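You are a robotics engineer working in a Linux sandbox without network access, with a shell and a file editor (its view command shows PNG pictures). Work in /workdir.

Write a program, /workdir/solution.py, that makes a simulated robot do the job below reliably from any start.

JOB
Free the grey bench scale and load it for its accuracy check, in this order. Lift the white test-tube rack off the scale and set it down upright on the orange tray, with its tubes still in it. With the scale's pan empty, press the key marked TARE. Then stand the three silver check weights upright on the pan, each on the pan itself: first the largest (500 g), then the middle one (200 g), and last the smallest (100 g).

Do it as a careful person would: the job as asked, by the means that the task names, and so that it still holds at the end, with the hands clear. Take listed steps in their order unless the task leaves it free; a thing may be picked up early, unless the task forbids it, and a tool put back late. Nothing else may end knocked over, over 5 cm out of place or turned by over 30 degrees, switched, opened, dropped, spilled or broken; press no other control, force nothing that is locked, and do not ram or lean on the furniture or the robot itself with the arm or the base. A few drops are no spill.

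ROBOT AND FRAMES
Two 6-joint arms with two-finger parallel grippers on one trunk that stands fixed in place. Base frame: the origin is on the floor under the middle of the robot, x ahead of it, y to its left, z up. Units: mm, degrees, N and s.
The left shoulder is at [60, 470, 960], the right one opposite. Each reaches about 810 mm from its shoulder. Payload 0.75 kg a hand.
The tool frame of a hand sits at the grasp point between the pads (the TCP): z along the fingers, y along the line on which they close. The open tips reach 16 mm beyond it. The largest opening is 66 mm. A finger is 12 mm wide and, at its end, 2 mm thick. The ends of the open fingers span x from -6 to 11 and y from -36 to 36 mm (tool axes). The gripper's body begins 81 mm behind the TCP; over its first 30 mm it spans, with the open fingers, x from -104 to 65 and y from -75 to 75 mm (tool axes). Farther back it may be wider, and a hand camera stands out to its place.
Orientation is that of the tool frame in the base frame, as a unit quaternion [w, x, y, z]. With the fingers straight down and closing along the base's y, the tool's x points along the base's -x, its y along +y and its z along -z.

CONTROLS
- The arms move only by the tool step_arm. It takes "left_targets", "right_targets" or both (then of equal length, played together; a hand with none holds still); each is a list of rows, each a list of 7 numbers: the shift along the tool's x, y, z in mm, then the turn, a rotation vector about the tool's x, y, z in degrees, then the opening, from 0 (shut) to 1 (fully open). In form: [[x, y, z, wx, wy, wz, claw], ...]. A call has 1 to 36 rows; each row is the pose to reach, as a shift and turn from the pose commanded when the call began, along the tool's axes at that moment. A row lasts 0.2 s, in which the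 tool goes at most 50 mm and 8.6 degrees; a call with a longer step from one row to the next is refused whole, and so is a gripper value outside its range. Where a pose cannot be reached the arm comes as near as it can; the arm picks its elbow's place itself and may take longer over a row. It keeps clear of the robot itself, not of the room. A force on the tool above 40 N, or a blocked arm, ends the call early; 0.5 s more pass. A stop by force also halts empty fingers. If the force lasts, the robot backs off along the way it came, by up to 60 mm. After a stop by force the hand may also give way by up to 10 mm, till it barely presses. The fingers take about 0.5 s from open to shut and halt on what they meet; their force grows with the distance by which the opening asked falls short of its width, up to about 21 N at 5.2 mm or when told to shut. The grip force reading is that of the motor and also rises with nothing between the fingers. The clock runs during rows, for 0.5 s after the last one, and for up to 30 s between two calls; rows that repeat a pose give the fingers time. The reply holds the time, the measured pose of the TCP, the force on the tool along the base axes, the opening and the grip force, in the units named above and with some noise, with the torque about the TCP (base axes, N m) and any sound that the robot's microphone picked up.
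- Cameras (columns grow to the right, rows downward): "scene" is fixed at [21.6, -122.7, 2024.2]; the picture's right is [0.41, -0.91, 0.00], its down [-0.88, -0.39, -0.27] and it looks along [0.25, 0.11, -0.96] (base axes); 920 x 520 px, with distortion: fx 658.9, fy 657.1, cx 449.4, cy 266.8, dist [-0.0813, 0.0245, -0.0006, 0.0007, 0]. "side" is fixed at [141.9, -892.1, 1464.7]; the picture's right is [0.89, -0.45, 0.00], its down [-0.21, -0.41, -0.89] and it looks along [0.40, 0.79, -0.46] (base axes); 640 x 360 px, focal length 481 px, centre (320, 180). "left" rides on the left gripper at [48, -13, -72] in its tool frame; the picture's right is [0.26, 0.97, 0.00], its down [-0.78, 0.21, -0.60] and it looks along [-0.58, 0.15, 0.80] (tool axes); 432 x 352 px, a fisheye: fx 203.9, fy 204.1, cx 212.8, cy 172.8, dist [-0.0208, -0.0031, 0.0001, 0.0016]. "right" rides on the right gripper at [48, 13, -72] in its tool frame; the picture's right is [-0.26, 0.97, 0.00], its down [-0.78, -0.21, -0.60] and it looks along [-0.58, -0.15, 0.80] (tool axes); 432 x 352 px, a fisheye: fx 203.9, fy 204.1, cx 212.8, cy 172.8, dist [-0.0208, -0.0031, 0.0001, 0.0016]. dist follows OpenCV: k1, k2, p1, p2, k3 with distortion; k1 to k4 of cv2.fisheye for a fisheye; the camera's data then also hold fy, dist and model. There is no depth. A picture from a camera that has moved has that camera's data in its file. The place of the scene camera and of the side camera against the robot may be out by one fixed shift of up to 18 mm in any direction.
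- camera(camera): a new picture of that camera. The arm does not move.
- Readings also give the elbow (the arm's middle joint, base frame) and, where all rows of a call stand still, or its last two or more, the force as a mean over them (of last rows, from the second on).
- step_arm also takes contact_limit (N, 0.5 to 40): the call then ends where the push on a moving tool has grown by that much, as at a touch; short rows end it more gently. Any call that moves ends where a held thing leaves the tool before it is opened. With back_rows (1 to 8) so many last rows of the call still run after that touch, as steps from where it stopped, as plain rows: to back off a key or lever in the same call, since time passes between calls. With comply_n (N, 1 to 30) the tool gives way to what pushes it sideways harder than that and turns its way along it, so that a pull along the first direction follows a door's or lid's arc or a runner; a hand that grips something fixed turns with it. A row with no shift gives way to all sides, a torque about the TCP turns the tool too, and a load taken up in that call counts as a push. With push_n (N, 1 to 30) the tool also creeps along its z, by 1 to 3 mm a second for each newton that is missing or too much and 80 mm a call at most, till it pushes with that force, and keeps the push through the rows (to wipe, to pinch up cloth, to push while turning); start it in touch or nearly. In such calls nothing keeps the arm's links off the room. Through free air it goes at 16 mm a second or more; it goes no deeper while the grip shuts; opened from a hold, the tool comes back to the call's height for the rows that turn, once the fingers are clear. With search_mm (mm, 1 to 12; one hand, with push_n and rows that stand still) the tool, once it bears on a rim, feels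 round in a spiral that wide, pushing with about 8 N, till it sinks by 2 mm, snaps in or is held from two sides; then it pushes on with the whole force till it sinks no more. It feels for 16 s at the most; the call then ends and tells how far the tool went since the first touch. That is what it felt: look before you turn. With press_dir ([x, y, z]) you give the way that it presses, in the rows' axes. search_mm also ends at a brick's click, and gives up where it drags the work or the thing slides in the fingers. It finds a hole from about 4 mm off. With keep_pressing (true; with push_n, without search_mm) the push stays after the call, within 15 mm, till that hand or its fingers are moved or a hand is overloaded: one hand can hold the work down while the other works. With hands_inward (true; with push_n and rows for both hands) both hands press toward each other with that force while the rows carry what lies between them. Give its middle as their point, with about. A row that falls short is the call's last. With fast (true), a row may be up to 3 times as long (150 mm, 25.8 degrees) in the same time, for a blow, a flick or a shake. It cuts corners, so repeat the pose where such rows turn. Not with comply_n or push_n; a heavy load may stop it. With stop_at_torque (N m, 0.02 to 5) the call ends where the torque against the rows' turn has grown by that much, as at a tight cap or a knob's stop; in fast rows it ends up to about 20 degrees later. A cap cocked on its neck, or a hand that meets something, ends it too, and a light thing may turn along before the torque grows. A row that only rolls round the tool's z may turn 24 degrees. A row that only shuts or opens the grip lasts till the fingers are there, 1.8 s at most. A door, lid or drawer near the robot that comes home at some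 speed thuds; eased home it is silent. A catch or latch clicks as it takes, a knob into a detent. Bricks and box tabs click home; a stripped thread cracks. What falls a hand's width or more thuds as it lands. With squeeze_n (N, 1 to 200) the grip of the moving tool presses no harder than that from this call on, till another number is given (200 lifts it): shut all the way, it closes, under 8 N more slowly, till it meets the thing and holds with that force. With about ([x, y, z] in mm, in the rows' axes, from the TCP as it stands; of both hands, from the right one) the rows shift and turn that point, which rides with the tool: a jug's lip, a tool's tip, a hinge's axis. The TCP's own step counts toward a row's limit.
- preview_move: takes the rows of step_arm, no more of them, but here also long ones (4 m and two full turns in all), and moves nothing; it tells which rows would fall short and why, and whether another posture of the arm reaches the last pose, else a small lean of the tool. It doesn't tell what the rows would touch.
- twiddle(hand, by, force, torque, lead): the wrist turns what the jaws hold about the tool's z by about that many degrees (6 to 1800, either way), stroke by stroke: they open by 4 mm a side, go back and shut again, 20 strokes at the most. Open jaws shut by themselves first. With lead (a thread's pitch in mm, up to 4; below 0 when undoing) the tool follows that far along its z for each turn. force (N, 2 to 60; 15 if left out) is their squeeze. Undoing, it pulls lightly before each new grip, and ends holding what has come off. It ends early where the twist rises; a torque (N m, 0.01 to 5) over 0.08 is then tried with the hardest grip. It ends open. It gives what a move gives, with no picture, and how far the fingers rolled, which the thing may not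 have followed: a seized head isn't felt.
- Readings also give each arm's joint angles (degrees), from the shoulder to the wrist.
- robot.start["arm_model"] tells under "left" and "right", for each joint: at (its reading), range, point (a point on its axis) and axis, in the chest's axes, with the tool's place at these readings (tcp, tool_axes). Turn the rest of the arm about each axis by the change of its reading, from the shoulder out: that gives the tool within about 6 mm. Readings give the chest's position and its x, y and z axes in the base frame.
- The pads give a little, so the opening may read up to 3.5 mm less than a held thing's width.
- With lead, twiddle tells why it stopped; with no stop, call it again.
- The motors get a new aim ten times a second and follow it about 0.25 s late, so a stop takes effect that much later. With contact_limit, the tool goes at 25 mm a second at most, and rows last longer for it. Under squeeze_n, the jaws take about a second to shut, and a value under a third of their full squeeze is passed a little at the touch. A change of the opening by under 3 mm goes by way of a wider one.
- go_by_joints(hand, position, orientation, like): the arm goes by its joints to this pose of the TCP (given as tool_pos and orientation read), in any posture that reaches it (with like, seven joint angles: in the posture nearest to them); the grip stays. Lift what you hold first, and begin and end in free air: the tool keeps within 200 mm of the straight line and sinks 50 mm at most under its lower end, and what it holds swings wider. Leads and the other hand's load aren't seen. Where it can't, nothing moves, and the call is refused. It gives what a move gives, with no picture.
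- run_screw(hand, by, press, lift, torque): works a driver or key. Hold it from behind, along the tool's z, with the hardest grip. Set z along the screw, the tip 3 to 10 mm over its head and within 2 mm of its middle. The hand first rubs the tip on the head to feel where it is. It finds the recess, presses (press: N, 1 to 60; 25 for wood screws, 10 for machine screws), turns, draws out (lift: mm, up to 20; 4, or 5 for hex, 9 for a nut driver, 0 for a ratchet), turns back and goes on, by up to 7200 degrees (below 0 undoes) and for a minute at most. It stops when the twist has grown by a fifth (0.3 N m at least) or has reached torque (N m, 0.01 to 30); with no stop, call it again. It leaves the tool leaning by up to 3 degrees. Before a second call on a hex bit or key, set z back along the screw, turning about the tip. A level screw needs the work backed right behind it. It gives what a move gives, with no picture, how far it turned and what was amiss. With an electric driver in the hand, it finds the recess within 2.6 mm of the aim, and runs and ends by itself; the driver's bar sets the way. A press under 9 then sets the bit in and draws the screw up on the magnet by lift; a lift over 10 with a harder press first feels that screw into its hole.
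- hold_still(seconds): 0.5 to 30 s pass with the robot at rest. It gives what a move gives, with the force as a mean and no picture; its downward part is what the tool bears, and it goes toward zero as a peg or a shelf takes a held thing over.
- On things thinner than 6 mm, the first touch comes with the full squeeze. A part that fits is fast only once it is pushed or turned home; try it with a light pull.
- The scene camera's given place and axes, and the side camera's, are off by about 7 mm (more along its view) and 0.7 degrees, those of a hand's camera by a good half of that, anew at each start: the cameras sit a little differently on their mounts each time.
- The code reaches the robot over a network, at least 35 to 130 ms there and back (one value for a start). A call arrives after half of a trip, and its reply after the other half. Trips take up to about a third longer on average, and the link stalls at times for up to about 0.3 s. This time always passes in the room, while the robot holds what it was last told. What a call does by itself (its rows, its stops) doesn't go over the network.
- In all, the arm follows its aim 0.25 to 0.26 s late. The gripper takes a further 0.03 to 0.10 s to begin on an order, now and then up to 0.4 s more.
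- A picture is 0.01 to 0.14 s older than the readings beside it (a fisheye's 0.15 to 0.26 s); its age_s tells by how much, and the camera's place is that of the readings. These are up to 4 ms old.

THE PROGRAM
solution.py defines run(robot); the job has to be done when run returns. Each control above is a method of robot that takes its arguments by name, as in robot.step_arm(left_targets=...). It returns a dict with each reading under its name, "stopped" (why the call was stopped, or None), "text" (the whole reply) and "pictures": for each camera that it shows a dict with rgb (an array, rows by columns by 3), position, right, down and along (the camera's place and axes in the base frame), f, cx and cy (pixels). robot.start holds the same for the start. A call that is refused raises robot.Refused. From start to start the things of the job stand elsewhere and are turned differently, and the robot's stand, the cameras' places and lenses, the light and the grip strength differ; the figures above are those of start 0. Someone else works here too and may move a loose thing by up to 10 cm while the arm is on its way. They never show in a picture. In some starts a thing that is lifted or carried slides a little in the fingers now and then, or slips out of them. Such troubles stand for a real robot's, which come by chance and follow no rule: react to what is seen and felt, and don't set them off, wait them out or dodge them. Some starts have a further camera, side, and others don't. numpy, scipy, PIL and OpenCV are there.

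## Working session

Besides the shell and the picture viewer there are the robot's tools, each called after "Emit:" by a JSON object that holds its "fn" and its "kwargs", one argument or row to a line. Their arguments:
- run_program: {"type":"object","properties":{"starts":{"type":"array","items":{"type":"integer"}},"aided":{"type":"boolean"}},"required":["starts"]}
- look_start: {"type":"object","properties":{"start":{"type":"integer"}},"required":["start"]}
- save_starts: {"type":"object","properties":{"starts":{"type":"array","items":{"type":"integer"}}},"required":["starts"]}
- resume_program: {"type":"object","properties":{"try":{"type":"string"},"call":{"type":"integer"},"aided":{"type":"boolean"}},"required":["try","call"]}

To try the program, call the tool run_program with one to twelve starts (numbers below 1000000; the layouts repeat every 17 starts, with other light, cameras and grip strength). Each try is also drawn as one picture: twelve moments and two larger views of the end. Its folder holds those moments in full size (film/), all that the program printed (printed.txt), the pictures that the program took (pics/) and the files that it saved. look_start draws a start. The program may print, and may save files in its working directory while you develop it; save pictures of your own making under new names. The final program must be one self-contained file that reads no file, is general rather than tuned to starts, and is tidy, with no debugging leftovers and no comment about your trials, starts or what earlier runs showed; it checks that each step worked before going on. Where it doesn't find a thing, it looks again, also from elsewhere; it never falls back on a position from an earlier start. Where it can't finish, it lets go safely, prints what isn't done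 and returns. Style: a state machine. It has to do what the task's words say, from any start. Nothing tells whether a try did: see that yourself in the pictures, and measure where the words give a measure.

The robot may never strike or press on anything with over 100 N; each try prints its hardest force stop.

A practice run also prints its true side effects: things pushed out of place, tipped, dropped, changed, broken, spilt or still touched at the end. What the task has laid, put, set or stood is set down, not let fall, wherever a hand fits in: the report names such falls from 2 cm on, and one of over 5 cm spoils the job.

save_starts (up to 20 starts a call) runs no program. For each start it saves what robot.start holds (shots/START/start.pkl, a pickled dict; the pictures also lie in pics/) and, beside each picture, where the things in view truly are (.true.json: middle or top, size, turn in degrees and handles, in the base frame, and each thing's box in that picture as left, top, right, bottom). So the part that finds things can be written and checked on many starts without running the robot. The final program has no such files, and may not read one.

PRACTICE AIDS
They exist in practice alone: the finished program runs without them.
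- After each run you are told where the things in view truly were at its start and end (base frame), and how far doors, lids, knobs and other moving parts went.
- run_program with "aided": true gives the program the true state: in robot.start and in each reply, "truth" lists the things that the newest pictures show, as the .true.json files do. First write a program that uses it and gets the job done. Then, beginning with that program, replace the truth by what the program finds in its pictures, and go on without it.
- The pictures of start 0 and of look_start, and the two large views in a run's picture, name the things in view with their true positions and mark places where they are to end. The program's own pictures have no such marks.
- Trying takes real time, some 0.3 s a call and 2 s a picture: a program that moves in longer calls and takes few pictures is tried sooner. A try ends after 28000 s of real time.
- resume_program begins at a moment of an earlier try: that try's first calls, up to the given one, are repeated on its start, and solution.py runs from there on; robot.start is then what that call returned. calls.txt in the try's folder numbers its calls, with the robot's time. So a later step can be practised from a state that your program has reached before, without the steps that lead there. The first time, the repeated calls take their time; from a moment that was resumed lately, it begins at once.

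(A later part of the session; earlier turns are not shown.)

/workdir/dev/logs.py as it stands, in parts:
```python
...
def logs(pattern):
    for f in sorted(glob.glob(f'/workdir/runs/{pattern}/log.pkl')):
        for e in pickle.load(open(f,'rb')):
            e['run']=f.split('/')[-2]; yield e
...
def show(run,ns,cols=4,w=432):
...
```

```bash
cd /workdir; cat dev/parts/e_hand.py dev/parts/m_plan.py dev/parts/n_room.py dev/wrap.py
```

```text
class Trouble(Exception):
    """A step did not work."""


class Link:
    """The robot, the newest readings that it gave, and the sounds that it has heard."""

    def __init__(self, robot):
        self.robot, self.readings, self.sounds = robot, robot.start, ""

    def step(self, name, rows):
        """Plays rows on one arm; tells why they were stopped, if they were."""
        try:
            self.readings = self.robot.step_arm(**{name + "_targets": rows})
        except self.robot.Refused as refusal:
            raise Trouble(f"a move of the {name} hand was refused: {refusal}") from refusal
        self.sounds += str(self.readings.get("heard") or "")
        return self.readings["stopped"]

    def picture(self, camera):
        return self.robot.camera(camera=camera)["pictures"][camera]


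@dataclass
class Load:
    """What a hand holds."""

    name: str
    block: tuple  # two corners of the block that it fills
    held: np.ndarray  # its pose in the tool frame
    refuge: np.ndarray  # a pose in which it can be put down if all else fails


class Hand:
    """One arm with its gripper and camera. Its poses are the readings, corrected by what it has seen."""

    def __init__(self, link, name):
        self.link, self.name = link, name
        start = link.robot.start
        self.base = np.add(start["chest position"], start["arm_model"][name]["point"][1])
        self.shoulder = self.base  # where the arm stands as the scene camera has it
        self.bias = np.zeros(6)  # true joint angles less their readings
        self.sightings = {}
        self.glance = None  # the joints at the last picture
        self.load = None
        self.opening = FULL_OPENING  # how far the fingers were last opened
        self.aim, self.claw, self.sag = self.joints, 1.0, JOINT_SAG
        self.stated_mount = inverse(reading_pose(start, name)) @ View(start["pictures"][name]).pose
        self.mount, self.mount_quality = calibrate_mount(start["pictures"][name], self.stated_mount, self.width)

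    @property
    def joints(self):
        mirror = np.array([-1, 1, 1, -1, 1, -1]) if self.name == "left" else 1
        coarse = np.delete(self.link.readings[self.name + "_joint angles"], 2) * mirror
        fine = backward(self.base, reading_pose(self.link.readings, self.name))
        return fine if np.abs(fine - coarse).max() < 2 else coarse

    @property
    def width(self):
        return self.link.readings[self.name + "_grip_width"]

    @property
    def tool(self):
        return forward(self.shoulder, self.joints + self.bias)[0]

    def points(self):
        """Points all over the hand and its load, in the tool frame."""
        points = hand_points(self.width)
        return np.r_[points, apply(self.load.held, block_points(*self.load.block, 35))] if self.load else points

    def solve(self, tool):
        """The joint readings at which the tool is at a pose."""
        return backward(self.shoulder, tool) - self.bias

    def send(self, aims, claws):
        """Plays joint aims as rows."""
        while len(aims):
            steps = inverse(forward(self.base, self.aim)[0]) @ forward(self.base, np.array(aims[:36]))[0]
            rows = [[*map(float, twist(step)), float(claw)] for step, claw in zip(steps, claws)]
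            rows = list(itertools.takewhile(lambda row: np.linalg.norm(row[3:6]) < 160, rows))
            stopped = self.link.step(self.name, rows)
            self.aim, self.claw = aims[len(rows) - 1], rows[-1][6]
            aims, claws = aims[len(rows):], claws[len(rows):]
            if stopped:
                self.aim = self.joints - self.sag
                raise Trouble(f"the {self.name} hand was stopped: {stopped}")

    def follow(self, tools, speed):
        """Moves through tool poses at so many mm a second, leading each joint by its friction and sag."""
        path = np.vstack([self.joints, self.solve(tools)])
        if np.isnan(path).any():
            raise Trouble(f"the {self.name} hand cannot reach that far")
        trail = path[0] - self.aim
        self.sag = np.clip(self.sag, trail - 1.3 * JOINT_FRICTION, trail + 1.3 * JOINT_FRICTION)
        low, high = np.minimum(trail, self.sag - JOINT_FRICTION), np.maximum(trail, self.sag + JOINT_FRICTION)
        lengths = [max(distance, 6.5 * angle) + 1e-6 for distance, angle in map(gap, [self.tool, *tools], tools)]
        way = np.r_[0, np.cumsum(lengths)]
        phase = np.linspace(0, 1, int(way[-1] * 1.5 / (0.2 * speed)) + 2)
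        eased = way[-1] * phase ** 2 * (3 - 2 * phase)
        path = np.stack([np.interp(eased, way, column) for column in path.T], 1)
        aims = []
        for last, q in zip(path, path[1:]):
            trail = np.clip(trail - 1.2 * (q - last), low, high)
            aims.append(q - trail)
        self.send(aims + aims[-1:], [self.claw] * len(path))

    def move(self, goal, speed=100):
        """Moves straight to a pose."""
        here = self.tool
        step = twist(inverse(here) @ goal)
        count = int(max(np.linalg.norm(step[:3]) / 10, np.linalg.norm(step[3:]) / 3)) + 1
        self.follow(np.array([here @ untwist(step * k / count) for k in range(1, count + 1)]), speed)

    def settle(self, goal, tolerance=1.0, speed=60):
        """Moves to a pose and corrects what the soft joints leave over."""
        for _ in range(6):
            self.move(goal, speed)
            distance, angle = gap(self.tool, goal)
            if distance < tolerance and angle < tolerance:
                break

    def grip(self, opening, rows=3):
        """Opens or shuts the fingers to so many mm."""
        self.opening = opening or self.opening
        if self.claw == opening / FULL_OPENING:
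            return
        claws = np.linspace(self.claw, opening / FULL_OPENING, rows + 1)[1:]
        self.send([self.aim] * (rows + 2), [*claws, claws[-1], claws[-1]])

    def feel(self, direction, reach):
        """Creeps along a direction till the hand stays behind; tells whether it did within reach."""
        for _ in range(int(reach / 3)):
            before = self.tool
            self.move(shift(*3 * np.array(direction)) @ before, 20)
            if (self.tool - before)[:3, 3] @ direction < 1.2:
                return True
        return False

    def look(self, zoom=1):
        picture = self.link.picture(self.name)
        if self.mount_quality < 0.95 and self.claw > 0.5:
            mount, quality = calibrate_mount(picture, self.stated_mount, self.width)
            if quality > self.mount_quality:
                self.mount, self.mount_quality = mount, quality
        self.glance = self.joints
        view = View(picture, self.tool @ self.mount, zoom)
        mask_fingers(view, self.tool, self.width)
        return view

    def learn(self, name, seen, known, spread):
        """Corrects the readings from a thing in the last picture whose pose is known to a spread; gives its pose after that."""
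        relative = inverse(forward(self.shoulder, self.glance + self.bias)[0]) @ seen
        self.sightings[name] = self.glance, relative, inverse(known), np.array(spread)

        def misfit(v):
            shoulder = self.base + [*v[6:], 0]
            errors = [twist(reference @ forward(shoulder, joints + v[:6])[0] @ thing) / sigma
                      for joints, thing, reference, sigma in self.sightings.values()]
            astray = forward(self.base, self.glance + v[:6])[0] - forward(self.base, self.glance)[0]
            return np.concatenate(errors + [v / [1.5, 0.8, 0.8, 3, 2.5, 4, 15, 15], astray[:3, 3] / 7])

        best = least_squares(misfit, np.r_[self.bias, (self.shoulder - self.base)[:2]], loss="soft_l1", f_scale=2).x
        self.bias, self.shoulder = best[:6], self.base + [*best[6:], 0]
        return forward(self.shoulder, self.glance + self.bias)[0] @ relative


# ---------------------------------------------------------------- planning
# A stance is a tool pose whose closing line is level: the fingers lean from straight down toward a heading.

DOWN = pose(np.diag([-1.0, 1.0, -1.0]))
HAND_BLOCKS = [((-22, -75, -111), (22, 75, -81)), ((-104, -24, -135), (-22, 24, -81)),
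               ((30, -28, -95), (65, 28, -62)), ((-35, -40, -225), (35, 40, -111))]
FINGER_BLOCK = (-25, -58, -81), (25, 58, 15)


def stance(position, heading, lean):
    """Tool poses for arrays of positions, headings and leans."""
    rotation = about(2, heading) @ about(1, -np.asarray(lean, float)) @ DOWN[:3, :3]
    tool = np.tile(np.eye(4), np.broadcast_shapes(rotation.shape[:-2], np.shape(position)[:-1]) + (1, 1))
    tool[..., :3, :3], tool[..., :3, 3] = rotation, position
    return tool


def block_points(low, high, spacing=28):
    """Points all over a block."""
    return lattice(*[np.linspace(a, b, int((b - a) / spacing) + 2) for a, b in zip(low, high)]).reshape(-1, 3)


def block_planes(frame, low, high):
    """The faces of a block, as rows that give a point's distance outside each."""
    return np.c_[np.r_[np.eye(3), -np.eye(3)], np.r_[np.negative(high), low]] @ inverse(frame)


def hand_points(opening):
    finger = np.concatenate([finger_section(behind, opening) for behind in (0, 18, 36, 54, 72)])
    return np.concatenate([finger, finger * [1, -1, 1]] + [block_points(*block) for block in HAND_BLOCKS])


def strain(hand, tools):
    """How awkward tool poses are for an arm: over 1000 at its limits, and infinite beyond them."""
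    q = hand.solve(tools)
    _, elbow, wrist = forward(hand.shoulder, q)
    span = np.linalg.norm(wrist - hand.shoulder, axis=-1)
    corners = np.array([[-104, 0, -135, 1], [65, 0, -95, 1], [0, 75, -111, 1], [0, -75, -111, 1], [0, 0, 15, 1]])
    corners = np.einsum("...ij,pj->...pi", tools[..., :3, :], corners)
    forearm, offset = unit(elbow - wrist)[..., None, :], corners - wrist[..., None, :]
    off_arm = np.linalg.norm(offset - forearm * np.maximum((offset * forearm).sum(-1, keepdims=True), 0), axis=-1)
    off_base = np.linalg.norm((corners - hand.shoulder)[..., :2], axis=-1)
    leeway = np.minimum(q - JOINT_RANGE[:, 0], JOINT_RANGE[:, 1] - q).min(-1)
    easy = (leeway > 4) & (span < 599) & (q[..., 4] > 15) & (off_arm.min(-1) > 55) & (off_base.min(-1) > 115)
    cost = (np.maximum(span - 560, 0) / 25) ** 2 + (np.maximum(230 - span, 0) / 30) ** 2
    cost += (q[..., 3] / 70) ** 2 + (q[..., 5] / 130) ** 2 + 1000 * ~easy
    return np.where(leeway > -2, cost, np.inf)


def crowding(hand, tools, points, solids, margin):
    """How near the arm and points that ride with the tool come to solids: a cost and the least distance."""
    _, elbow, wrist = forward(hand.shoulder, np.nan_to_num(hand.solve(tools)))
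    links = np.concatenate([np.linspace(wrist, elbow, 11, axis=-2), np.linspace(elbow, hand.shoulder, 8, axis=-2)[..., 1:4, :]], -2)
    aside = 22 * unit(np.cross(wrist - hand.shoulder, [0, 0, 1]))[..., None, :]
    world = np.concatenate([points @ np.swapaxes(tools[..., :3, :3], -1, -2) + tools[..., None, :3, 3],
                            links + aside - [0, 0, 32], links - aside - [0, 0, 32]], -2)
    cost, least = np.zeros(tools.shape[:-2]), np.full(tools.shape[:-2], np.inf)
    for planes in solids:
        distance = (world @ planes[:, :3].T + planes[:, 3]).max(-1)
        cost = cost + 10 * (np.maximum(1 - distance / margin, 0) ** 4).sum(-1)
        least = np.minimum(least, distance.min(-1))
    return cost, least


def rate(hand, ways, points, solids, margin=25):
    """The cost of each of several ways, given as rows of tool poses."""
    cost = strain(hand, ways).max(-1)
    able = cost < 1000
    if able.any():
        near, least = crowding(hand, ways[able], points, solids, margin)
        cost[able] += near.max(-1) + 1000 * (least.min(-1) < 2)
    return cost


def polar(hand, tool):
    """A stance as distance and bearing from the shoulder, height, heading off that bearing, and lean."""
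    x, y, z = tool[:3, 3] - hand.shoulder * [1, 1, 0]
    bearing, heading = np.degrees(np.arctan2(y, x)), np.degrees(np.arctan2(-tool[0, 1], tool[1, 1]))
    fingers = about(2, -heading) @ tool[:3, 2]
    return np.array([np.hypot(x, y), bearing, z, wrap(heading - bearing), np.degrees(np.arctan2(fingers[0], -fingers[2]))])


def from_polar(hand, values):
    radius, bearing, z, heading, lean = np.moveaxis(values, -1, 0)
    position = np.stack([radius * np.cos(np.radians(bearing)), radius * np.sin(np.radians(bearing)), z], -1)
    return stance(position + hand.shoulder * [1, 1, 0], heading + bearing, lean)


def route(hand, goal, solids, brink):
    """Tool poses along a free way to a stance: up and back as far as need be, across, and down again.

    A load is kept beyond the x of a brink, where that can be done."""
    points = hand.points()
    first, last = polar(hand, hand.tool), polar(hand, goal)
    ways = []
    for rise, pull_first, pull_last in itertools.product((-40, 0, 40, 90, 150), (0, 50, 130), (0, 50, 130)):
        stops = np.array([first, first, last, last])
        stops[1:3, 2] = np.maximum(stops[1:3, 2], max(first[2], last[2]) + rise)
        stops[1:3, 0] -= pull_first, pull_last
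        ways.append(np.concatenate([np.linspace(a, b, n + 1)[1:] for a, b, n in zip(stops, stops[1:], (5, 20, 5))]))
    ways = from_polar(hand, np.array(ways))
    length = np.linalg.norm(np.diff(ways[..., :3, 3], axis=1), axis=-1).sum(1)
    length += np.linalg.norm(ways[:, 0, :3, 3] - hand.tool[:3, 3], axis=-1)
    near, least = crowding(hand, ways, points, solids, 50)
    allowed = min(2, crowding(hand, np.array([hand.tool, goal]), points, solids, 50)[1].min() - 2)
    cost = length / 150 + near.mean(1) + 0.1 * strain(hand, ways).mean(1)
    if hand.load:
        cost += np.maximum(brink + 30 - ways[..., 0, 3], 0).mean(1) / 10
    cost[least.min(1) < allowed] = np.inf
    if np.isinf(cost.min()):
        raise Trouble(f"no free way for the {hand.name} hand")
    return ways[cost.argmin()]


# ---------------------------------------------------------------- what is known of the bench

BENCH = 850.0
BENCH_DEPTH = 392.0
PAN_TOP = 961.0
PAN_HALF = np.array([105.0, 140.0])
TRAY_HALF = np.array([103.2, 154.2])
TRAY_RIM = 869.0
TRAY_FLOOR = 853.0
KEY = shift(-181, -69, -57) @ turn(0, -35, 0)  # the face of the TARE key in the frame of the pan
SCALE_BLOCK = (-200, -147, BENCH - PAN_TOP), (122, 147, -14)
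RACK_BLOCK = (-64, -123, -RACK_HEIGHT), (64, 123, 0)
TUBES_BLOCK = RACK_BLOCK[0], (64, 123, 55)  # the rack with its tubes
WEIGHTS = {"large": (37.0, 69.0), "middle": (27.0, 51.0), "small": (21.0, 40.0)}  # diameter and height


def weight_block(size):
    diameter, height = WEIGHTS[size]
    return (-diameter / 2, -diameter / 2, 0), (diameter / 2, diameter / 2, height)


class Room:
    """The poses of the things as last seen; None or missing where they are not known."""

    def __init__(self):
        self.pan = self.tray = self.rack = None
        self.weights = {}
        self.front = None  # x of the bench's front edge

    def solids(self, without=()):
        """Everything that a hand has to keep off, as convex solids."""
        origin = (0, 0, 0)
        if self.front is None:
            return [block_planes(shift(0, 0, 1090), origin, origin)[2:3], block_planes(shift(520, 0, 0), origin, origin)[3:4]]
        back = shift(self.front + BENCH_DEPTH, 0, BENCH)
        slope = block_planes(self.pan @ KEY, origin, origin)[2]
        named = {"bench": block_planes(back, origin, origin)[2:3],
                 "frame": block_planes(back, origin, origin)[3:4],
                 "switch box": block_planes(back, (-30, -2000, 250), (50, 2000, 342)),
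                 "scale": np.vstack([block_planes(self.pan, *SCALE_BLOCK), slope]),
                 "pan": block_planes(self.pan, (*-PAN_HALF, -30), (*PAN_HALF, 0))}
        if self.tray is not None:
            named["tray"] = block_planes(self.tray, (*-TRAY_HALF, -50), (*TRAY_HALF, 0))
        if self.rack is not None:
            named["rack"] = block_planes(self.rack, *TUBES_BLOCK)
        named.update({size: block_planes(place, *weight_block(size)) for size, place in self.weights.items()})
        return [planes for name, planes in named.items() if name not in without]

    def beds(self):
        """The two poses in which the rack stands in the middle of the tray."""
        return [self.tray @ level(0, 0, TRAY_FLOOR + RACK_HEIGHT - TRAY_RIM, yaw) for yaw in (0, 180)]

    def rack_on_tray(self):
        if self.rack is None or self.tray is None:
            return False
        corners = apply(inverse(self.beds()[0]) @ self.rack, lattice([-1, 1], [-1, 1], [0]) * [*RACK_HALF, 0])
        return bool((np.abs(corners) < [*TRAY_HALF - 10, 12]).all())

    def on_pan(self, size):
        """Whether a weight stands upright on the pan."""
        if size not in self.weights or tilt_of(self.weights[size]) > 15:
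            return False
        foot = (inverse(self.pan) @ self.weights[size])[:3, 3]
        return bool((np.abs(foot) < [*PAN_HALF - WEIGHTS[size][0] / 2, 10]).all())
"""dev wrapper: runs main.Job unchanged, logging pictures (and truth, when aided) for offline study"""
import sys,pickle,time,traceback; sys.path.insert(0,'/workdir/dev')
import main
from main import *
LOG=[]; TH={}; N=[0]; STATE=['']; STEPS=[]
def note(rep):
    for t in rep.get('truth') or []: TH[t['name']]=t
class Rob:
    def __init__(s,r): s.r=r; s.start=r.start; s.Refused=r.Refused; note(r.start)
    def step_arm(s,**k):
        r=s.r.step_arm(**k); N[0]+=1
        STEPS.append(dict(n=N[0],state=STATE[0],**{a:b for a,b in r.items() if a not in('pictures','truth')}))
        if r.get('heard') and STATE[0]!='press_tare': print('  !',N[0],STATE[0],r['heard'])
        if 'short' in r['text'] or 'would meet' in r['text']: print('  !',N[0],STATE[0],[l[:110] for l in r['text'].split('\n') if 'short' in l or 'would meet' in l][:1])
        return r
    def camera(s,**k):
        r=s.r.camera(**k); N[0]+=1; note(r); s.pic=r['pictures'][k['camera']]; return r
def run(robot):
    rb=Rob(robot); job=Job(rb)
    import copy
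    def entry(**k): LOG.append(dict(tag=STATE[0],pic=rb.pic,truth=dict(TH),n=N[0],room=copy.deepcopy(vars(job.room)),**k))
    look=Hand.look; scene=Job.scene_view
    def look2(h,*a,**k):
        v=look(h,*a,**k); entry(hand=h.name,pose=v.pose,tool=h.tool,width=h.width,load=copy.deepcopy(h.load and vars(h.load)),bias=h.bias.copy(),shoulder=h.shoulder.copy()); return v
    def scene2(j):
        v=scene(j); entry(hand=None,pose=v.pose); return v
    Hand.look=look2; Job.scene_view=scene2; trace=[]
    def wrap_state(name):
        f=getattr(Job,name)
        def g(j):
            STATE[0]=name; trace.append(f'{name}@{N[0]}')
            try: return f(j)
            except Trouble: print(f'[{N[0]}]',end=' '); raise
        g.__name__=name; setattr(Job,name,g); return name,f
    old=[wrap_state(n) for n in dir(Job) if n in ('survey take_rack carry_rack pass_rack set_rack find_tray press_tare take_weight carry_weight set_weight recover give_up lay_weight').split()]
    try: job.run()
    except Exception: print(traceback.format_exc()[-900:])
    finally:
        Hand.look=look; Job.scene_view=scene
        for n,f in old: setattr(Job,n,f)
    print('calls',N[0]); open('trace.txt','w').write(' '.join(trace))
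    pickle.dump(LOG,open('log.pkl','wb')); pickle.dump(STEPS,open('steps.pkl','wb'))
```

```bash
cd /workdir; cat dev/parts/o_find.py dev/parts/p_moves.py; cat dev/logs.py dev/ed.py
```

```text
# ---------------------------------------------------------------- finding the tray
# Its frame lies in the middle of its rim, with y along its length.

TRAY_CORNER = 20.0


def tray_outline(tray):
    arcs = [apply(shift(*(TRAY_HALF - TRAY_CORNER) * signs, -2) @ turn(0, 0, 90 * k + angle), [TRAY_CORNER, 0, 0])
            for k, signs in enumerate([(1, 1), (-1, 1), (-1, -1), (1, -1)]) for angle in (0, 30, 60, 90)]
    return apply(tray, polygon(arcs, 10))


def orangeness(view):
    red, green, blue = np.moveaxis(view.rgb, -1, 0)
    return np.clip((red - blue) / (red + 25), 0, 0.65) * (green > blue - 10)


def track_tray(view, guess, sigma):
    """The pose of the tray near a guess, or None unless both a long and a short side bear it out."""
    edges = Edges(view, orangeness(view), 0.015)
    tray = edges.refine(tray_outline, guess, sigma, [14, 7, 3])
    runs = np.abs(unit(np.diff(tray_outline(np.eye(4)), axis=1)[:, 0]))
    return tray if all(edges.match(tray_outline(tray)[runs[:, axis] > 0.5])[0] > 0.25 for axis in (0, 1)) else None


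def locate_tray(view, plane, half, sigma):
    """The pose of the tray anywhere on a part of a plane, or None."""
    flat, seen, places = flattened(view, orangeness(view), plane, half, 4)
    score, place = best_stamp(((flat > 0.4) - 0.1) * seen, places, lambda x, y: (x < TRAY_HALF[0]) & (y < TRAY_HALF[1]),
                              np.arange(-90, 90, 3))
    return track_tray(view, plane @ place, sigma) if score > 0.15 else None


# ---------------------------------------------------------------- finding the scale
# It is known by the panel with its keys. Its frame lies in the middle of the pan's top.

PANEL = np.concatenate([rectangle(-16, 64.3, -49.8, 195, -2.5, 12),  # the label
                        rectangle(-9, 9, -20, 20, 0, 7)[:, ::-1],  # TARE
                        rectangle(-9, 9, 123, 164, 0, 8)[:, ::-1],  # ON/OFF
                        rectangle(22.5, 65, 7.5, 136.5, -1, 12)[:, ::-1],  # the display
                        rectangle(65.5, 76.7, 10, 134.5, -1.5, 12)])  # the lamps


def panel_outline(key):
    return apply(key, PANEL)


def locate_scale(view, plane, half, sigma):
    """The pose of the scale whose TARE key lies near a plane, or None."""
    red, green, blue = np.moveaxis(view.rgb, -1, 0)
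    flat, seen, places = flattened(view, (np.minimum(green, blue) - red) / (green + 15), plane, half, 2)
    teal = ndimage.gaussian_filter(flat * seen, 4)
    peaks = np.flatnonzero((teal == ndimage.maximum_filter(teal, 15)) & (teal > 0.08))
    edges, found = Edges(view, np.sqrt(view.grey), 0.1), [(0.3, None)]
    for seed in apply(plane, places.reshape(-1, 3)[peaks[np.argsort(-teal.flat[peaks])[:4]]]):
        ray = unit(seed - view.pose[:3, 3])
        shifts = lattice([-4, 0, 4], [-6, -3, 0, 3, 6], [0]).reshape(-1, 1, 3) + np.linspace(-2, 2, 9)[:, None] * sigma[2] * ray
        turned = np.array([turn(0, 0, yaw) @ pose(KEY[:3, :3], (0, 0, 0)) for yaw in np.arange(-30, 31, 2)])
        keys = moved(turned[:, None], seed + shifts.reshape(-1, 3)).reshape(-1, 4, 4)
        agreement, share = edges.match(carried(keys, PANEL[::2]))
        key = edges.refine(panel_outline, keys[(agreement * share).argmax()], sigma, [6, 4, 2.5, 2])
        agreement, share = edges.match(panel_outline(key))
        found.append((agreement * np.sqrt(share), key @ inverse(KEY)))
    return max(found, key=lambda f: f[0])[1]


def locate_front(view, pan):
    """The x of the bench's front edge, where it is brighter than the floor, or None."""
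    line = rectangle(0, 1, -600, 600, 0, 15)[-80:]
    frames = np.array([level(x, pan[1, 3], BENCH, yaw) for x in pan[0, 3] + np.arange(-320, -120) for yaw in np.linspace(-1.5, 1.5, 13)])
    agreement, _ = Edges(view, np.sqrt(view.grey), 0.4).match(carried(frames, line))
    return frames[agreement.argmax()][0, 3] if agreement.max() > 0.25 else None


# ---------------------------------------------------------------- finding the weights
# The frame of a weight lies in the middle of its foot, with z along its axis.


def weight_outline(size, frames, eye):
    """The lines that a weight shows from an eye, for an array of its poses; hidden pieces have no length."""
    diameter, height = WEIGHTS[size]
    foot, axis = frames[..., None, :3, 3], frames[..., None, :3, 2]
    above = ((eye - foot) * axis).sum(-1, keepdims=True)
    aside = eye - foot - above * axis
    out = unit(aside)
    across = np.cross(axis, out)

    def line(radius, z, angles):
        points = foot + height * z * axis + diameter * radius * (np.cos(angles) * out + np.sin(angles) * across)
        return np.stack([points[..., :-1, :], points[..., 1:, :]], -2)

    limb = np.arccos(np.minimum(diameter / 2 / (np.linalg.norm(aside, axis=-1, keepdims=True) + 1e-6), 1))
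    front, around = np.linspace(-1, 1, 9)[:, None] * limb, np.linspace(-np.pi, np.pi, 17)[:, None]
    shoulder = line(0.485, 0.755, around)
    middles = shoulder.mean(-2)
    at_knob = middles + (eye - middles) * 0.155 * height / np.maximum(above - 0.755 * height, 1)
    hidden = np.linalg.norm(at_knob - foot - 0.91 * height * axis, axis=-1) < 0.4 * diameter
    shoulder[hidden] = middles[hidden][:, None]
    sides = [line(0.5, np.linspace(0.02, 0.7, 7)[:, None], side * limb) for side in (-1, 1)]
    return np.concatenate([*sides, line(0.5, 0, front), shoulder, line(0.36, 0.95, around), line(0.36, 0.87, front)], -3)


def rate_weight(edges, size, frames):
    """How well each of many poses of a weight is borne out by the edges."""
    scores = []
    for chunk in np.array_split(frames, len(frames) // 500 + 1):
        agreement, share = edges.match(weight_outline(size, chunk, edges.view.pose[:3, 3]))
        scores.append(agreement * np.sqrt(share))
    return np.concatenate(scores)


def weight_candidates(edges, size, frames, sigma, count):
    """The scores and refined poses of the best few of many poses of a weight, each at another place."""
    diameter, height = WEIGHTS[size]
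    busy = cv2.blur(np.linalg.norm(edges.field, axis=-1), (9, 9))
    frames = frames[edges.view.sample(busy, edges.view.pixels(carried(frames, np.array([0, 0, 0.8 * height])))) > 0.12]
    scores, found = rate_weight(edges, size, frames), []
    while len(found) < count and scores.max(initial=0) > 0:
        best = frames[scores.argmax()]
        scores[np.linalg.norm((frames - best)[:, :3, 3], axis=1) < diameter] = 0
        best = edges.refine(lambda t: weight_outline(size, t, edges.view.pose[:3, 3]), best, sigma, [3, 2])
        found.append((rate_weight(edges, size, best[None])[0], best))
    return found


def weight_edges(view):
    return Edges(view, np.sqrt(view.grey), 0.05, signed=False)


def locate_weight(view, size, guess, reach, least):
    """The pose of a standing weight in a hand's picture, or None if no weight or one of another size is there."""
    edges, steps = weight_edges(view), np.arange(-reach, reach + 0.1, 1.5)
    frames = moved(guess, lattice(steps, steps, [-4, 0, 4]).reshape(-1, 3))
    score, found = max(weight_candidates(edges, size, frames, [3, 3, 2, 1.5, 1.5, 0.01], 2) + [(least, None)], key=lambda f: f[0])
    if found is None:
        return None
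    frames = frames[np.linalg.norm((frames - found)[:, :2, 3], axis=1) < 20]
    rivals = [rate_weight(edges, other, frames).max(initial=0) for other in WEIGHTS if other != size]
    return found if score > max(rivals) else None


def sight_weights(view, frames, misses):
    """The weights seen from afar, by size; frames holds each one's possible poses, and misses the places tried in vain."""
    edges, options = weight_edges(view), []
    for size in frames:
        options.append([(0.25, size, None)])
        for score, place in weight_candidates(edges, size, frames[size], [2, 2, 0.1, 0.1, 0.1, 0.01], 6):
            tried = sum(name == size and gap(place, other)[0] < 15 for name, other in misses)
            options[-1].append((score - 0.08 * tried, size, place))

    def apart(a, b):
        first, second = (unit(apply(place, [0, 0, 0.6 * WEIGHTS[size][1]]) - view.pose[:3, 3]) for _, size, place in (a, b))
        return np.linalg.norm(first - second) * gap(view.pose, a[2])[0] > 0.45 * (WEIGHTS[a[1]][0] + WEIGHTS[b[1]][0])

    for choice in sorted(itertools.product(*options), key=lambda choice: -sum(option[0] for option in choice)):
        seen = [option for option in choice if option[2] is not None]
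        if all(apart(a, b) for a, b in itertools.combinations(seen, 2)):
            return {size: place for _, size, place in seen}


# ---------------------------------------------------------------- choosing grips

PINCH_OPENING = 54.0
PINCH_DEPTH = 13.0
STANDOFF = 75.0
PLAY = 20.0  # how much wider than a weight the fingers open


def pinch(end, facing, lean):
    """The tool in the rack's frame, its tips level with the deck: one outside an end plate, one over the third cell."""
    column = -RACK_PITCH[0] / 2 * np.cos(np.radians(facing))
    return stance([column, end * 99.5, 0], facing, lean) @ shift(*-TIP)


def raised(tools, heights):
    """Rows of copies of poses at several heights above them."""
    return np.stack([shift(0, 0, height) @ tools for height in heights], -3)


def rate_pinch(hand, grip, room, rack, heights):
    return rate(hand, raised(rack @ pinch(*grip), heights)[None], hand_points(PINCH_OPENING),
                room.solids(("rack", "switch box")))[0]


def plan_rack(hands, room, holding=None):
    """The legs of the rack's way to the tray, each a hand, its grip and the pose in which it gives the rack up.

    A grip is an end, a facing and a lean; holding is the hand and grip that have the rack already."""
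    picks, drops = {}, {}
    for who in itertools.product(hands, itertools.product((-1, 1), (0, 180), (0, 7, 14))):
        leaning = (who[1][2] / 10) ** 2
        if holding:
            picks[who] = 0 if who == holding else np.inf
        else:
            picks[who] = leaning + rate_pinch(*who, room, room.rack, (0, 30, 60))
        drops[who] = min(((leaning + rate_pinch(*who, room, bed, (0, 40, 80)), bed) for bed in room.beds()), key=lambda drop: drop[0])
    plans = [(picks[who] + drops[who][0], [(*who, drops[who][1])]) for who in picks]
    for x, y, yaw in itertools.product((340, 400), (-40, 0, 40), (0, 180)):
        meeting = level(x, y, PAN_TOP + RACK_HEIGHT + 22, yaw)
        there = {who: rate_pinch(*who, room, meeting, (0, 60)) for who in picks if min(picks[who], drops[who][0]) < 1000}
        for giver, taker in itertools.product(there, there):
            if giver[0] is not taker[0] and giver[1][0] != taker[1][0]:
                cost = 12 + picks[giver] + there[giver] + there[taker] + drops[taker][0] + max(room.front + 60 - x, 0) / 20
                plans.append((cost, [(*giver, meeting), (*taker, drops[taker][1])]))
    cost, legs = min(plans, key=lambda plan: plan[0])
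    if cost > 1000:
        raise Trouble("the rack or the tray is out of reach")
    return legs


def weight_grip(size, heading, lean):
    """The tool in the frame of a standing weight, its tips a little past the middle of the body."""
    return stance([0, 0, 0.2 * WEIGHTS[size][1] + 13], heading, lean) @ shift(-TIP[0], 0, 6 - TIP[2])


def standing_off(tools):
    """Poses a way back along the fingers, and above the weights."""
    back = tools @ shift(0, 0, -STANDOFF)
    back[..., 2, 3] = np.maximum(back[..., 2, 3], BENCH + 110)
    return back


def approach(tools):
    """Rows of poses on the way between grips and their standoffs."""
    return np.stack([tools, shift(0, 0, 15) @ tools, tools @ shift(0, 0, -35), standing_off(tools)], -3)


def plan_spot(hand, room, size, grip, reserved):
    """The best place on the pan for a weight held in a grip, off the reserved points: its cost and the tool pose."""
    diameter, height = WEIGHTS[size]
    spots = np.array([room.pan @ shift(*spot) for spot in lattice([-60, -20, 20], np.linspace(-90, 90, 5), [0]).reshape(-1, 3)])
    tools = (spots[:, None] @ np.array([turn(0, 0, yaw) for yaw in np.arange(0, 360, 22.5)]) @ grip).reshape(-1, 4, 4)
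    points = np.r_[hand_points(diameter + PLAY), block_points((-8, -8, 0), (16, 8, 10))]
    cost = rate(hand, approach(tools), points, room.solids((size, "pan")), 35).reshape(len(spots), -1)
    cost += (np.linalg.norm(spots[:, :2, 3] - room.pan[:2, 3], axis=1)[:, None] / 110) ** 2
    low = reserved[reserved[:, 2] < PAN_TOP + height + 20]
    if len(low):
        apart = np.linalg.norm(spots[:, None, :2, 3] - low[:, :2], axis=-1).min(1) - diameter / 2
        cost += 200 * np.maximum(1 - apart[:, None] / 40, 0) ** 4
    return cost.min(), tools[cost.argmin()]


def plan_weight(hands, room, size, reserved):
    """The hand that best moves a weight, and the tool poses in which it takes it and sets it down."""
    options = []
    for hand, lean in itertools.product(hands, (-24, -12, 0, 12, 24, 36, 44, 52)):
        tools = room.weights[size] @ weight_grip(size, np.arange(0, 360, 7.5), lean)
        cost = rate(hand, approach(tools), hand_points(WEIGHTS[size][0] + PLAY), room.solids((size,)))
        options.append((cost.min() + ((lean - 12) / 25) ** 2, hand, lean, tools[cost.argmin()]))
    best, plan = 1000, None
    for cost, hand, lean, tool in sorted(options, key=lambda option: option[0]):
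        if cost < best:
            more, spot = plan_spot(hand, room, size, inverse(room.weights[size]) @ tool, reserved)
            if cost + more < best:
                best, plan = cost + more, (hand, tool, spot)
    if plan is None:
        raise Trouble(f"the {size} weight is out of reach")
    return plan


def reserve(hands, room, sizes):
    """Points over the pan that the hands will need when they bring these later weights."""
    reserved = np.zeros((0, 3))
    for size in reversed(sizes):
        with contextlib.suppress(Trouble, KeyError):
            spot = plan_weight(hands, room, size, reserved)[2]
            reserved = np.concatenate([reserved] + [apply(tool, hand_points(WEIGHTS[size][0] + PLAY))
                                                    for tool in approach(spot)])
    return reserved


def plan_key(hands, room):
    """The hand that best presses the TARE key, and its tool in the key's frame as it touches."""
    headings, leans = lattice(np.arange(-60, 61, 15), [0, 12, 24, 35]).reshape(-1, 2).T
    tools = room.pan @ stance(KEY[:3, 3], headings, leans) @ shift(*-TIP)
    ways = np.stack([tools, standing_off(tools)], 1)
    slant = np.degrees(np.arccos(np.clip(-tools[:, :3, 2] @ (room.pan @ KEY)[:3, 2], -1, 1)))
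    costs = np.array([rate(hand, ways, hand_points(0)[40:], room.solids()) + (slant / 20) ** 2 for hand in hands])
    if costs.min() > 1000:
        raise Trouble("the TARE key is out of reach")
    which, index = np.unravel_index(costs.argmin(), costs.shape)
    return hands[which], inverse(room.pan @ KEY) @ tools[index]


def plan_look(hands, room, place, distance, preferred=0):
    """The hand that best sees a place from about a distance, past its fingers, and its tool pose for that."""
    headings, leans = lattice(np.arange(-90, 91, 15), [-40, -25, -10, 5]).reshape(-1, 2).T
    options = []
    for hand, stretch in itertools.product(hands, (1, 1.3, 1.7, 2.1)):
        sight = hand.mount[:3, 3] + np.linspace(0, stretch * distance, 10)[:, None] * [-0.83, 0, 0.56]
        tools = stance(place, headings, leans) @ shift(*-sight[-1])
        cost = rate(hand, tools[:, None], np.r_[hand_points(FULL_OPENING), sight[:6]], room.solids(), 70)
        cost += 5 * (stretch - 1) + ((headings - preferred) / 50) ** 2 + ((leans + 30) / 20) ** 2
        options.append((cost.min(), hand, tools[cost.argmin()]))
    cost, hand, tool = min(options, key=lambda option: option[0])
    if cost > 1000:
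        raise Trouble("there is no place to look from")
    return hand, tool


def vantage(hand, tool):
    """An easy stance near a tool pose: a little nearer the shoulder and leaning more, as far as need be."""
    tools = from_polar(hand, polar(hand, tool) + np.arange(10)[:, None] * [-10, 0, 0, 0, 2])
    return tools[np.argmin(strain(hand, tools) + np.arange(10) * 0.5)]
import sys,pickle,glob; sys.path.insert(0,'/workdir/dev')
from main import *
np.set_printoptions(precision=1,suppress=True,linewidth=200)
def logs(pattern):
    for f in sorted(glob.glob(f'/workdir/runs/{pattern}/log.pkl')):
        for e in pickle.load(open(f,'rb')):
            e['run']=f.split('/')[-2]; yield e
def view_of(e):
    if e['hand'] is None: return View(e['pic'],e.get('pose'),zoom=2)
    v=View(e['pic'],e['pose']); mask_fingers(v,e['tool'],e['width']); return v
def crop(v,c,half,k):
    g=lattice(np.arange(-half[1],half[1],1/k)+c[1],np.arange(-half[0],half[0],1/k)+c[0])[...,::-1]
    return cv2.remap(v.rgb,g.astype(np.float32),None,cv2.INTER_CUBIC).clip(0,255).astype(np.uint8)[:,:,::-1].copy()
def draw(im,px,c,half,k,col=(0,0,255),r=1):
    for p in px.reshape(-1,2): cv2.circle(im,tuple(int(a) for a in np.round((p-c+half)*k)),r,col,-1)
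def sheet(ims,cols,out='/workdir/dev/a.png'):
    ims=ims+[ims[0]*0]*(-len(ims)%cols)
    cv2.imwrite(out,np.vstack([np.hstack(ims[i:i+cols]) for i in range(0,len(ims),cols)]))
def show(run,ns,cols=4,w=432):
    ims=[]
    for e in logs(run):
        if e['n'] in ns or e['tag'] in ns:
            im=e['pic']['rgb'][:,:,::-1]
            if e['hand'] is None:
                v=view_of(e); P=e['truth'].get('scale pan'); c=v.pixels(np.array(P['top'])-[0,0,60]) if P else np.array([920,520]); im=crop(v,c,(432,352),.5)
            im=im.copy(); cv2.putText(im,f"{e['n']} {e['tag']}",(4,16),0,.5,(0,255,255),1); ims.append(cv2.resize(im,(w,w*352//432)))
    sheet(ims,min(cols,len(ims)))
def steps(run): return pickle.load(open(f'/workdir/runs/{run}/steps.pkl','rb'))
def edit(name, *pairs):
    p='/workdir/dev/parts/'+name; s=open(p).read()
    for a,b in pairs:
        if isinstance(a,tuple):
            i=s.index(a[0]); j=s.index(a[1],i) if a[1] else len(s); s=s[:i]+b+s[j:]
        else:
            assert s.count(a)==1,(name,a,s.count(a)); s=s.replace(a,b)
    open(p,'w').write(s)
```

Emit:
{"fn": "run_program", "kwargs": {
  "starts": [10,13,15,1],
  "aided": true
}}

```text
start 10: the program ran to its end; ended at 483 s after 160 calls; force stops 0; side effects: none; picture: runs/013_start10/film.png
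truly, at the start (base frame, mm): test-tube rack middle [510.0, 501.0, 997.0], turned -180.0 degrees; orange tray middle [500.0, 831.0, 859.0], turned 0.0 degrees; tare key middle [300.0, 432.0, 902.0], slid to -0.0 (shut 0.0, open 2.0); large check weight middle [321.0, 301.0, 884.0], turned 117.0 degrees; scale pan top [480.0, 501.0, 961.0], turned -90.0 degrees; middle check weight middle [663.0, 322.0, 875.0], turned -54.0 degrees; small check weight middle [364.0, 845.0, 870.0], turned 138.0 degrees; tube cap middle [458.0, 471.0, 1079.0], turned -133.0 degrees; tube cap middle [500.0, 392.0, 1079.0], turned -135.0 degrees; empty tube middle [458.0, 471.0, 1024.0], turned -133.0 degrees; waste tube middle [500.0, 392.0, 1024.0], turned -135.0 degrees; spray bottle trigger middle [533.0, -570.0, 1075.0], turned to -0.0 degrees (shut 0.0, open 20.0); tube cap middle [500.0, 511.0, 1079.0], turned 152.0 degrees; tube cap middle [541.0, 451.0, 1079.0], turned 134.0 degrees; sponge middle [365.0, -445.0, 866.0]; empty tube middle [500.0, 511.0, 1024.0], turned 152.0 degrees
truly, at the end (base frame, mm): test-tube rack middle [502.0, 834.0, 889.0], turned 180.0 degrees; orange tray middle [500.0, 831.0, 859.0], turned 0.0 degrees; tare key middle [300.0, 432.0, 902.0], slid to -0.0 (shut 0.0, open 2.0); large check weight middle [417.0, 587.0, 996.0], turned 72.0 degrees; scale pan top [480.0, 501.0, 961.0], turned -90.0 degrees; middle check weight middle [606.0, 275.0, 875.0], turned -60.0 degrees; small check weight middle [364.0, 845.0, 870.0], turned 138.0 degrees; scale power key middle [300.0, 576.0, 902.0], slid to -0.0 (shut 0.0, open 2.0); tube cap middle [451.0, 805.0, 971.0], turned -133.0 degrees; empty tube middle [451.0, 805.0, 916.0], turned -133.0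 degrees; tube cap middle [492.0, 725.0, 971.0], turned -135.0 degrees
truly, parts that move: tare key slides from 0 (shut) to 2 (open) mm: -0 at the start, -0 to 1.5 on the way, -0 at the end; spray bottle trigger turns from 0 (shut) to 20 (open) degrees: -0 at the start, -0 to -0 on the way, -0 at the end; scale power key slides from 0 (shut) to 2 (open) mm: -0 at the start, -0 to -0 on the way, -0 at the end; centrifuge start key slides from 0 (shut) to 2 (open) mm: -0 at the start, -0 to -0 on the way, -0 at the end; centrifuge stop key slides from 0 (shut) to 2 (open) mm: -0 at the start, -0 to -0 on the way, -0 at the end; cell light button slides from 0 (shut) to 2 (open) mm: -0 at the start, -0 to -0 on the way, -0 at the end; top drawer slides from 0 (shut) to 475 (open) mm: 0 at the start, 0 to 0 on the way, 0 at the end; second drawer slides from 0 (shut) to 475 (open) mm: 0 at the start, 0 to 0 on the way, 0 at the end
[6] take_rack: the tray is no longer where it was
[10] take_rack: the tray is no longer where it was
[14] take_rack: the tray is no longer where it was
[18] take_rack: the tray is no longer where it was
[22] take_rack: the tray is no longer where it was
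[26] take_rack: the tray is no longer where it was
[30] take_rack: the tray is no longer where it was
[34] take_rack: the tray is no longer where it was
[41] take_rack: the left hand does not see the scale's keys
[45] take_rack: the left hand does not see the scale's keys
[49] take_rack: the left hand does not see the scale's keys
[53] take_rack: the left hand does not see the scale's keys
[57] take_rack: the left hand does not see the scale's keys
[157] take_weight: the middle weight is not where it was seen
Not done: standing the middle weight on the pan, standing the small weight on the pan
calls 160

start 13: the program ran to its end; ended at 56 s after 11 calls; force stops 0; side effects: none; picture: runs/013_start13/film.png
truly, at the start (base frame, mm): test-tube rack middle [541.0, 180.0, 997.0], turned -180.0 degrees; orange tray middle [533.0, 545.0, 859.0], turned 0.0 degrees; tare key middle [331.0, 111.0, 902.0], slid to -0.0 (shut 0.0, open 2.0); large check weight middle [412.0, -110.0, 884.0], turned -66.0 degrees; scale pan top [511.0, 180.0, 961.0], turned -90.0 degrees; middle check weight middle [588.0, -52.0, 875.0], turned -9.0 degrees; small check weight middle [330.0, 436.0, 870.0], turned -9.0 degrees; tube cap middle [489.0, 150.0, 1079.0], turned -133.0 degrees; scale power key middle [331.0, 255.0, 902.0], slid to -0.0 (shut 0.0, open 2.0); tube cap middle [531.0, 190.0, 1079.0], turned 152.0 degrees; stirring rod middle [305.0, -500.0, 853.0], turned -84.0 degrees; empty tube middle [489.0, 150.0, 1024.0], turned -133.0 degrees; lab beaker middle [520.0, -470.0, 897.0], turned -90.0 degrees; tube cap middle [593.0, 190.0, 1079.0], turned 130.0 degrees; tube cap middle [572.0, 130.0, 1079.0], turned 134.0 degrees; tube cap middle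 [531.0, 71.0, 1079.0], turned -135.0 degrees
truly, at the end (base frame, mm): test-tube rack middle [541.0, 180.0, 997.0], turned -180.0 degrees; orange tray middle [533.0, 545.0, 859.0], turned 0.0 degrees; tare key middle [331.0, 111.0, 902.0], slid to -0.0 (shut 0.0, open 2.0); large check weight middle [412.0, -110.0, 884.0], turned -66.0 degrees; scale pan top [511.0, 180.0, 961.0], turned -90.0 degrees; middle check weight middle [588.0, -52.0, 875.0], turned -9.0 degrees; small check weight middle [330.0, 436.0, 870.0], turned -9.0 degrees; sponge middle [315.0, -795.0, 866.0]
truly, parts that move: tare key slides from 0 (shut) to 2 (open) mm: -0 at the start, -0 to -0 on the way, -0 at the end; scale power key slides from 0 (shut) to 2 (open) mm: -0 at the start, -0 to -0 on the way, -0 at the end
[6] take_rack: the tray is no longer where it was
[11] take_rack: no free way for the left hand
[11] survey: no free way for the left hand
[11] survey: no free way for the left hand
[11] survey: no free way for the left hand
[11] survey: no free way for the left hand
[11] survey: no free way for the left hand
[11] survey: no free way for the left hand
[11] survey: no free way for the left hand
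[11] survey: no free way for the left hand
[11] survey: no free way for the left hand
[11] survey: no free way for the left hand
[11] survey: no free way for the left hand
[11] survey: no free way for the left hand
Not done: standing the rack on the tray, pressing TARE, standing the large weight on the pan, standing the middle weight on the pan, standing the small weight on the pan
calls 11

start 15: the program ran to its end; ended at 345 s after 152 calls; force stops 0; side effects: white rack was dropped, not set down; test-tube rack was let fall 15 cm into its place; picture: runs/013_start15/film.png
truly, at the start (base frame, mm): test-tube rack middle [510.0, 188.0, 997.0], turned -180.0 degrees; orange tray middle [528.0, 528.0, 859.0], turned -173.0 degrees; tare key middle [300.0, 119.0, 902.0], slid to -0.0 (shut 0.0, open 2.0); large check weight middle [316.0, -2.0, 884.0], turned 95.0 degrees; scale pan top [480.0, 188.0, 961.0], turned -90.0 degrees; middle check weight middle [520.0, -61.0, 875.0], turned -95.0 degrees; small check weight middle [347.0, 501.0, 870.0], turned -78.0 degrees; tube cap middle [458.0, 158.0, 1079.0], turned -133.0 degrees; tube cap middle [500.0, 198.0, 1079.0], turned 152.0 degrees; scale power key middle [300.0, 263.0, 902.0], slid to -0.0 (shut 0.0, open 2.0); empty tube middle [458.0, 158.0, 1024.0], turned -133.0 degrees; empty tube middle [500.0, 198.0, 1024.0], turned 152.0 degrees; tube cap middle [562.0, 198.0, 1079.0], turned 130.0 degrees; tube cap middle [541.0, 138.0, 1079.0], turned 134.0 degrees; tube cap middle [500.0, 79.0, 1079.0], turned -135.0 degrees; empty tube middle [562.0, 198.0, 1024.0], turned 130.0 degrees
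truly, at the end (base frame, mm): test-tube rack middle [540.0, 526.0, 889.0], turned -180.0 degrees; orange tray middle [528.0, 528.0, 859.0], turned -173.0 degrees; tare key middle [300.0, 119.0, 902.0], slid to -0.0 (shut 0.0, open 2.0); large check weight middle [501.0, 276.0, 996.0], turned -40.0 degrees; scale pan top [480.0, 188.0, 961.0], turned -90.0 degrees; middle check weight middle [422.0, 97.0, 987.0], turned -73.0 degrees; small check weight middle [463.0, 187.0, 982.0], turned -101.0 degrees; stirring rod middle [355.0, -650.0, 853.0], turned -84.0 degrees
truly, parts that move: tare key slides from 0 (shut) to 2 (open) mm: -0 at the start, -0 to 1.5 on the way, -0 at the end; scale power key slides from 0 (shut) to 2 (open) mm: -0 at the start, -0 to -0 on the way, -0 at the end; cell light button slides from 0 (shut) to 2 (open) mm: -0 at the start, -0 to -0 on the way, -0 at the end; top drawer slides from 0 (shut) to 475 (open) mm: 0 at the start, 0 to 0 on the way, 0 at the end
[32] carry_rack: the left hand was stopped: stopped in row 24 (left hand): the held thing left the tool; the commanded pose is now the measured one
The scale is tared and loaded.
calls 152

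start 1: the program ran to its end; ended at 439 s after 198 calls; force stops 0; side effects: none; picture: runs/013_start1/film.png
truly, at the start (base frame, mm): test-tube rack middle [460.0, -165.0, 997.0], turned 180.0 degrees; orange tray middle [458.0, 274.0, 859.0], turned -172.0 degrees; tare key middle [250.0, -234.0, 902.0], slid to -0.0 (shut 0.0, open 2.0); large check weight middle [361.0, -480.0, 884.0], turned 101.0 degrees; scale pan top [430.0, -165.0, 961.0], turned -90.0 degrees; middle check weight middle [622.0, -425.0, 875.0], turned 16.0 degrees; small check weight middle [316.0, 68.0, 870.0], turned 95.0 degrees; tube cap middle [450.0, -274.0, 1079.0], turned -135.0 degrees; tube cap middle [408.0, -195.0, 1079.0], turned -133.0 degrees; waste tube middle [450.0, -274.0, 1024.0], turned -135.0 degrees; empty tube middle [408.0, -195.0, 1024.0], turned -133.0 degrees; tube cap middle [450.0, -155.0, 1079.0], turned 152.0 degrees; tube cap middle [491.0, -215.0, 1079.0], turned 134.0 degrees; empty tube middle [450.0, -155.0, 1024.0], turned 152.0 degrees; balance tube middle [491.0, -215.0, 1024.0], turned 134.0 degrees; tube cap middle [512.0, -155.0, 1079.0], turned 130.0 degrees
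truly, at the end (base frame, mm): test-tube rack middle [461.0, 271.0, 889.0], turned -172.0 degrees; orange tray middle [458.0, 274.0, 859.0], turned -172.0 degrees; tare key middle [250.0, -234.0, 902.0], slid to -0.0 (shut 0.0, open 2.0); large check weight middle [410.0, -255.0, 996.0], turned 142.0 degrees; scale pan top [430.0, -165.0, 961.0], turned -90.0 degrees; middle check weight middle [371.0, -75.0, 987.0], turned 81.0 degrees; small check weight middle [372.0, -163.0, 982.0], turned 117.0 degrees; stirring rod middle [305.0, -800.0, 853.0], turned -84.0 degrees
truly, parts that move: tare key slides from 0 (shut) to 2 (open) mm: -0 at the start, -0 to 1.5 on the way, -0 at the end; scale power key slides from 0 (shut) to 2 (open) mm: -0 at the start, -0 to -0 on the way, -0 at the end; cell light button slides from 0 (shut) to 2 (open) mm: -0 at the start, -0 to -0 on the way, -0 at the end; top drawer slides from 0 (shut) to 475 (open) mm: 0 at the start, 0 to 0 on the way, 0 at the end; second drawer slides from 0 (shut) to 475 (open) mm: 0 at the start, 0 to 0 on the way, 0 at the end; vortex mixer key slides from 0 (shut) to 2 (open) mm: -0 at the start, -0 to -0 on the way, -0 at the end; vortex cup slides from 0 (shut) to 3 (open) mm: -0 at the start, -0 to -0 on the way, -0 at the end
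The scale is tared and loaded.
calls 198
```

```bash
cd /workdir; cat runs/013_start10/trace.txt; echo; cat runs/013_start13/trace.txt; echo; cat runs/013_start15/trace.txt; echo; cd dev; python -c "
from logs import *
for e in logs('013_start1[03]'):
    if e['n']<60: print(e['run'],e['n'],e['tag'],e['hand'], None if e['hand'] is None else (e['tool'][:3,3], e['bias']))
show('013_start1[03]',[4,6,8,10,12,14,36,38,41,45,49,53,57,61],cols=4)
"
```

```text
survey@0 take_rack@3 recover@6 survey@6 take_rack@7 recover@10 survey@10 take_rack@11 recover@14 survey@14 take_rack@15 recover@18 survey@18 take_rack@19 recover@22 survey@22 take_rack@23 recover@26 survey@26 take_rack@27 recover@30 survey@30 take_rack@31 recover@34 survey@34 take_rack@35 take_rack@39 recover@41 survey@41 take_rack@43 recover@45 survey@45 take_rack@47 recover@49 survey@49 take_rack@51 recover@53 survey@53 take_rack@55 recover@57 survey@57 take_rack@59 take_rack@61 carry_rack@83 set_rack@88 survey@106 press_tare@109 survey@119 take_weight@122 carry_weight@138 set_weight@140 survey@147 take_weight@150 give_up@157
survey@0 take_rack@3 recover@6 survey@6 take_rack@7 take_rack@11 recover@11 survey@11 recover@11 survey@11 recover@11 survey@11 recover@11 survey@11 recover@11 survey@11 recover@11 survey@11 recover@11 survey@11 recover@11 survey@11 recover@11 survey@11 recover@11 survey@11 recover@11 survey@11 recover@11 survey@11 give_up@11
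survey@0 take_rack@3 take_rack@7 take_rack@9 carry_rack@30 recover@32 survey@34 press_tare@37 survey@55 take_weight@58 carry_weight@76 set_weight@79 survey@87 take_weight@91 take_weight@94 carry_weight@111 set_weight@112 survey@120 take_weight@124 carry_weight@135 set_weight@137 survey@149
013_start10 3 survey None None
013_start10 5 take_rack left (array([ 358.9,  778.8, 1020.7]), array([0., 0., 0., 0., 0., 0.]))
013_start10 7 survey None None
013_start10 9 take_rack left (array([ 384.9,  716.9, 1022.3]), array([0., 0., 0., 0., 0., 0.]))
013_start10 11 survey None None
013_start10 13 take_rack left (array([ 358.2,  814.9, 1022. ]), array([0., 0., 0., 0., 0., 0.]))
013_start10 15 survey None None
013_start10 17 take_rack left (array([ 357.8,  780.2, 1022.1]), array([0., 0., 0., 0., 0., 0.]))
013_start10 19 survey None None
013_start10 21 take_rack left (array([ 384.2,  719.9, 1023. ]), array([0., 0., 0., 0., 0., 0.]))
013_start10 23 survey None None
013_start10 25 take_rack left (array([ 358.3,  814.5, 1022.2]), array([0., 0., 0., 0., 0., 0.]))
013_start10 27 survey None None
013_start10 29 take_rack left (array([ 357.6,  780.5, 1023.2]), array([0., 0., 0., 0., 0., 0.]))
013_start10 31 survey None None
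013_start10 33 take_rack left (array([ 386. ,  717.7, 1022.5]), array([0., 0., 0., 0., 0., 0.]))
013_start10 35 survey None None
013_start10 37 take_rack left (array([ 357.6,  814.3, 1022.6]), array([0., 0., 0., 0., 0., 0.]))
013_start10 39 take_rack None None
013_start10 41 take_rack left (array([ 233.8,  532.3, 1013.2]), array([ 1.1,  0.6,  0.4, -3.8,  0.4,  0.1]))
013_start10 43 survey None None
013_start10 45 take_rack left (array([ 213.6,  487.4, 1011.6]), array([ 1.1,  0.6,  0.4, -3.8,  0.4,  0.1]))
013_start10 47 survey None None
013_start10 49 take_rack left (array([ 218.4,  440.9, 1010.1]), array([ 1.1,  0.6,  0.4, -3.8,  0.4,  0.1]))
013_start10 51 survey None None
013_start10 53 take_rack left (array([ 233.5,  531.4, 1011.8]), array([ 1.1,  0.6,  0.4, -3.8,  0.4,  0.1]))
013_start10 55 survey None None
013_start10 57 take_rack left (array([ 212. ,  487.1, 1009.7]), array([ 1.1,  0.6,  0.4, -3.8,  0.4,  0.1]))
013_start10 59 survey None None
013_start13 3 survey None None
013_start13 5 take_rack left (array([ 399.6,  548.6, 1016.3]), array([0., 0., 0., 0., 0., 0.]))
013_start13 7 survey None None
013_start13 9 take_rack left (array([ 409.4,  482.8, 1016.6]), array([0., 0., 0., 0., 0., 0.]))
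013_start13 11 take_rack None None
```

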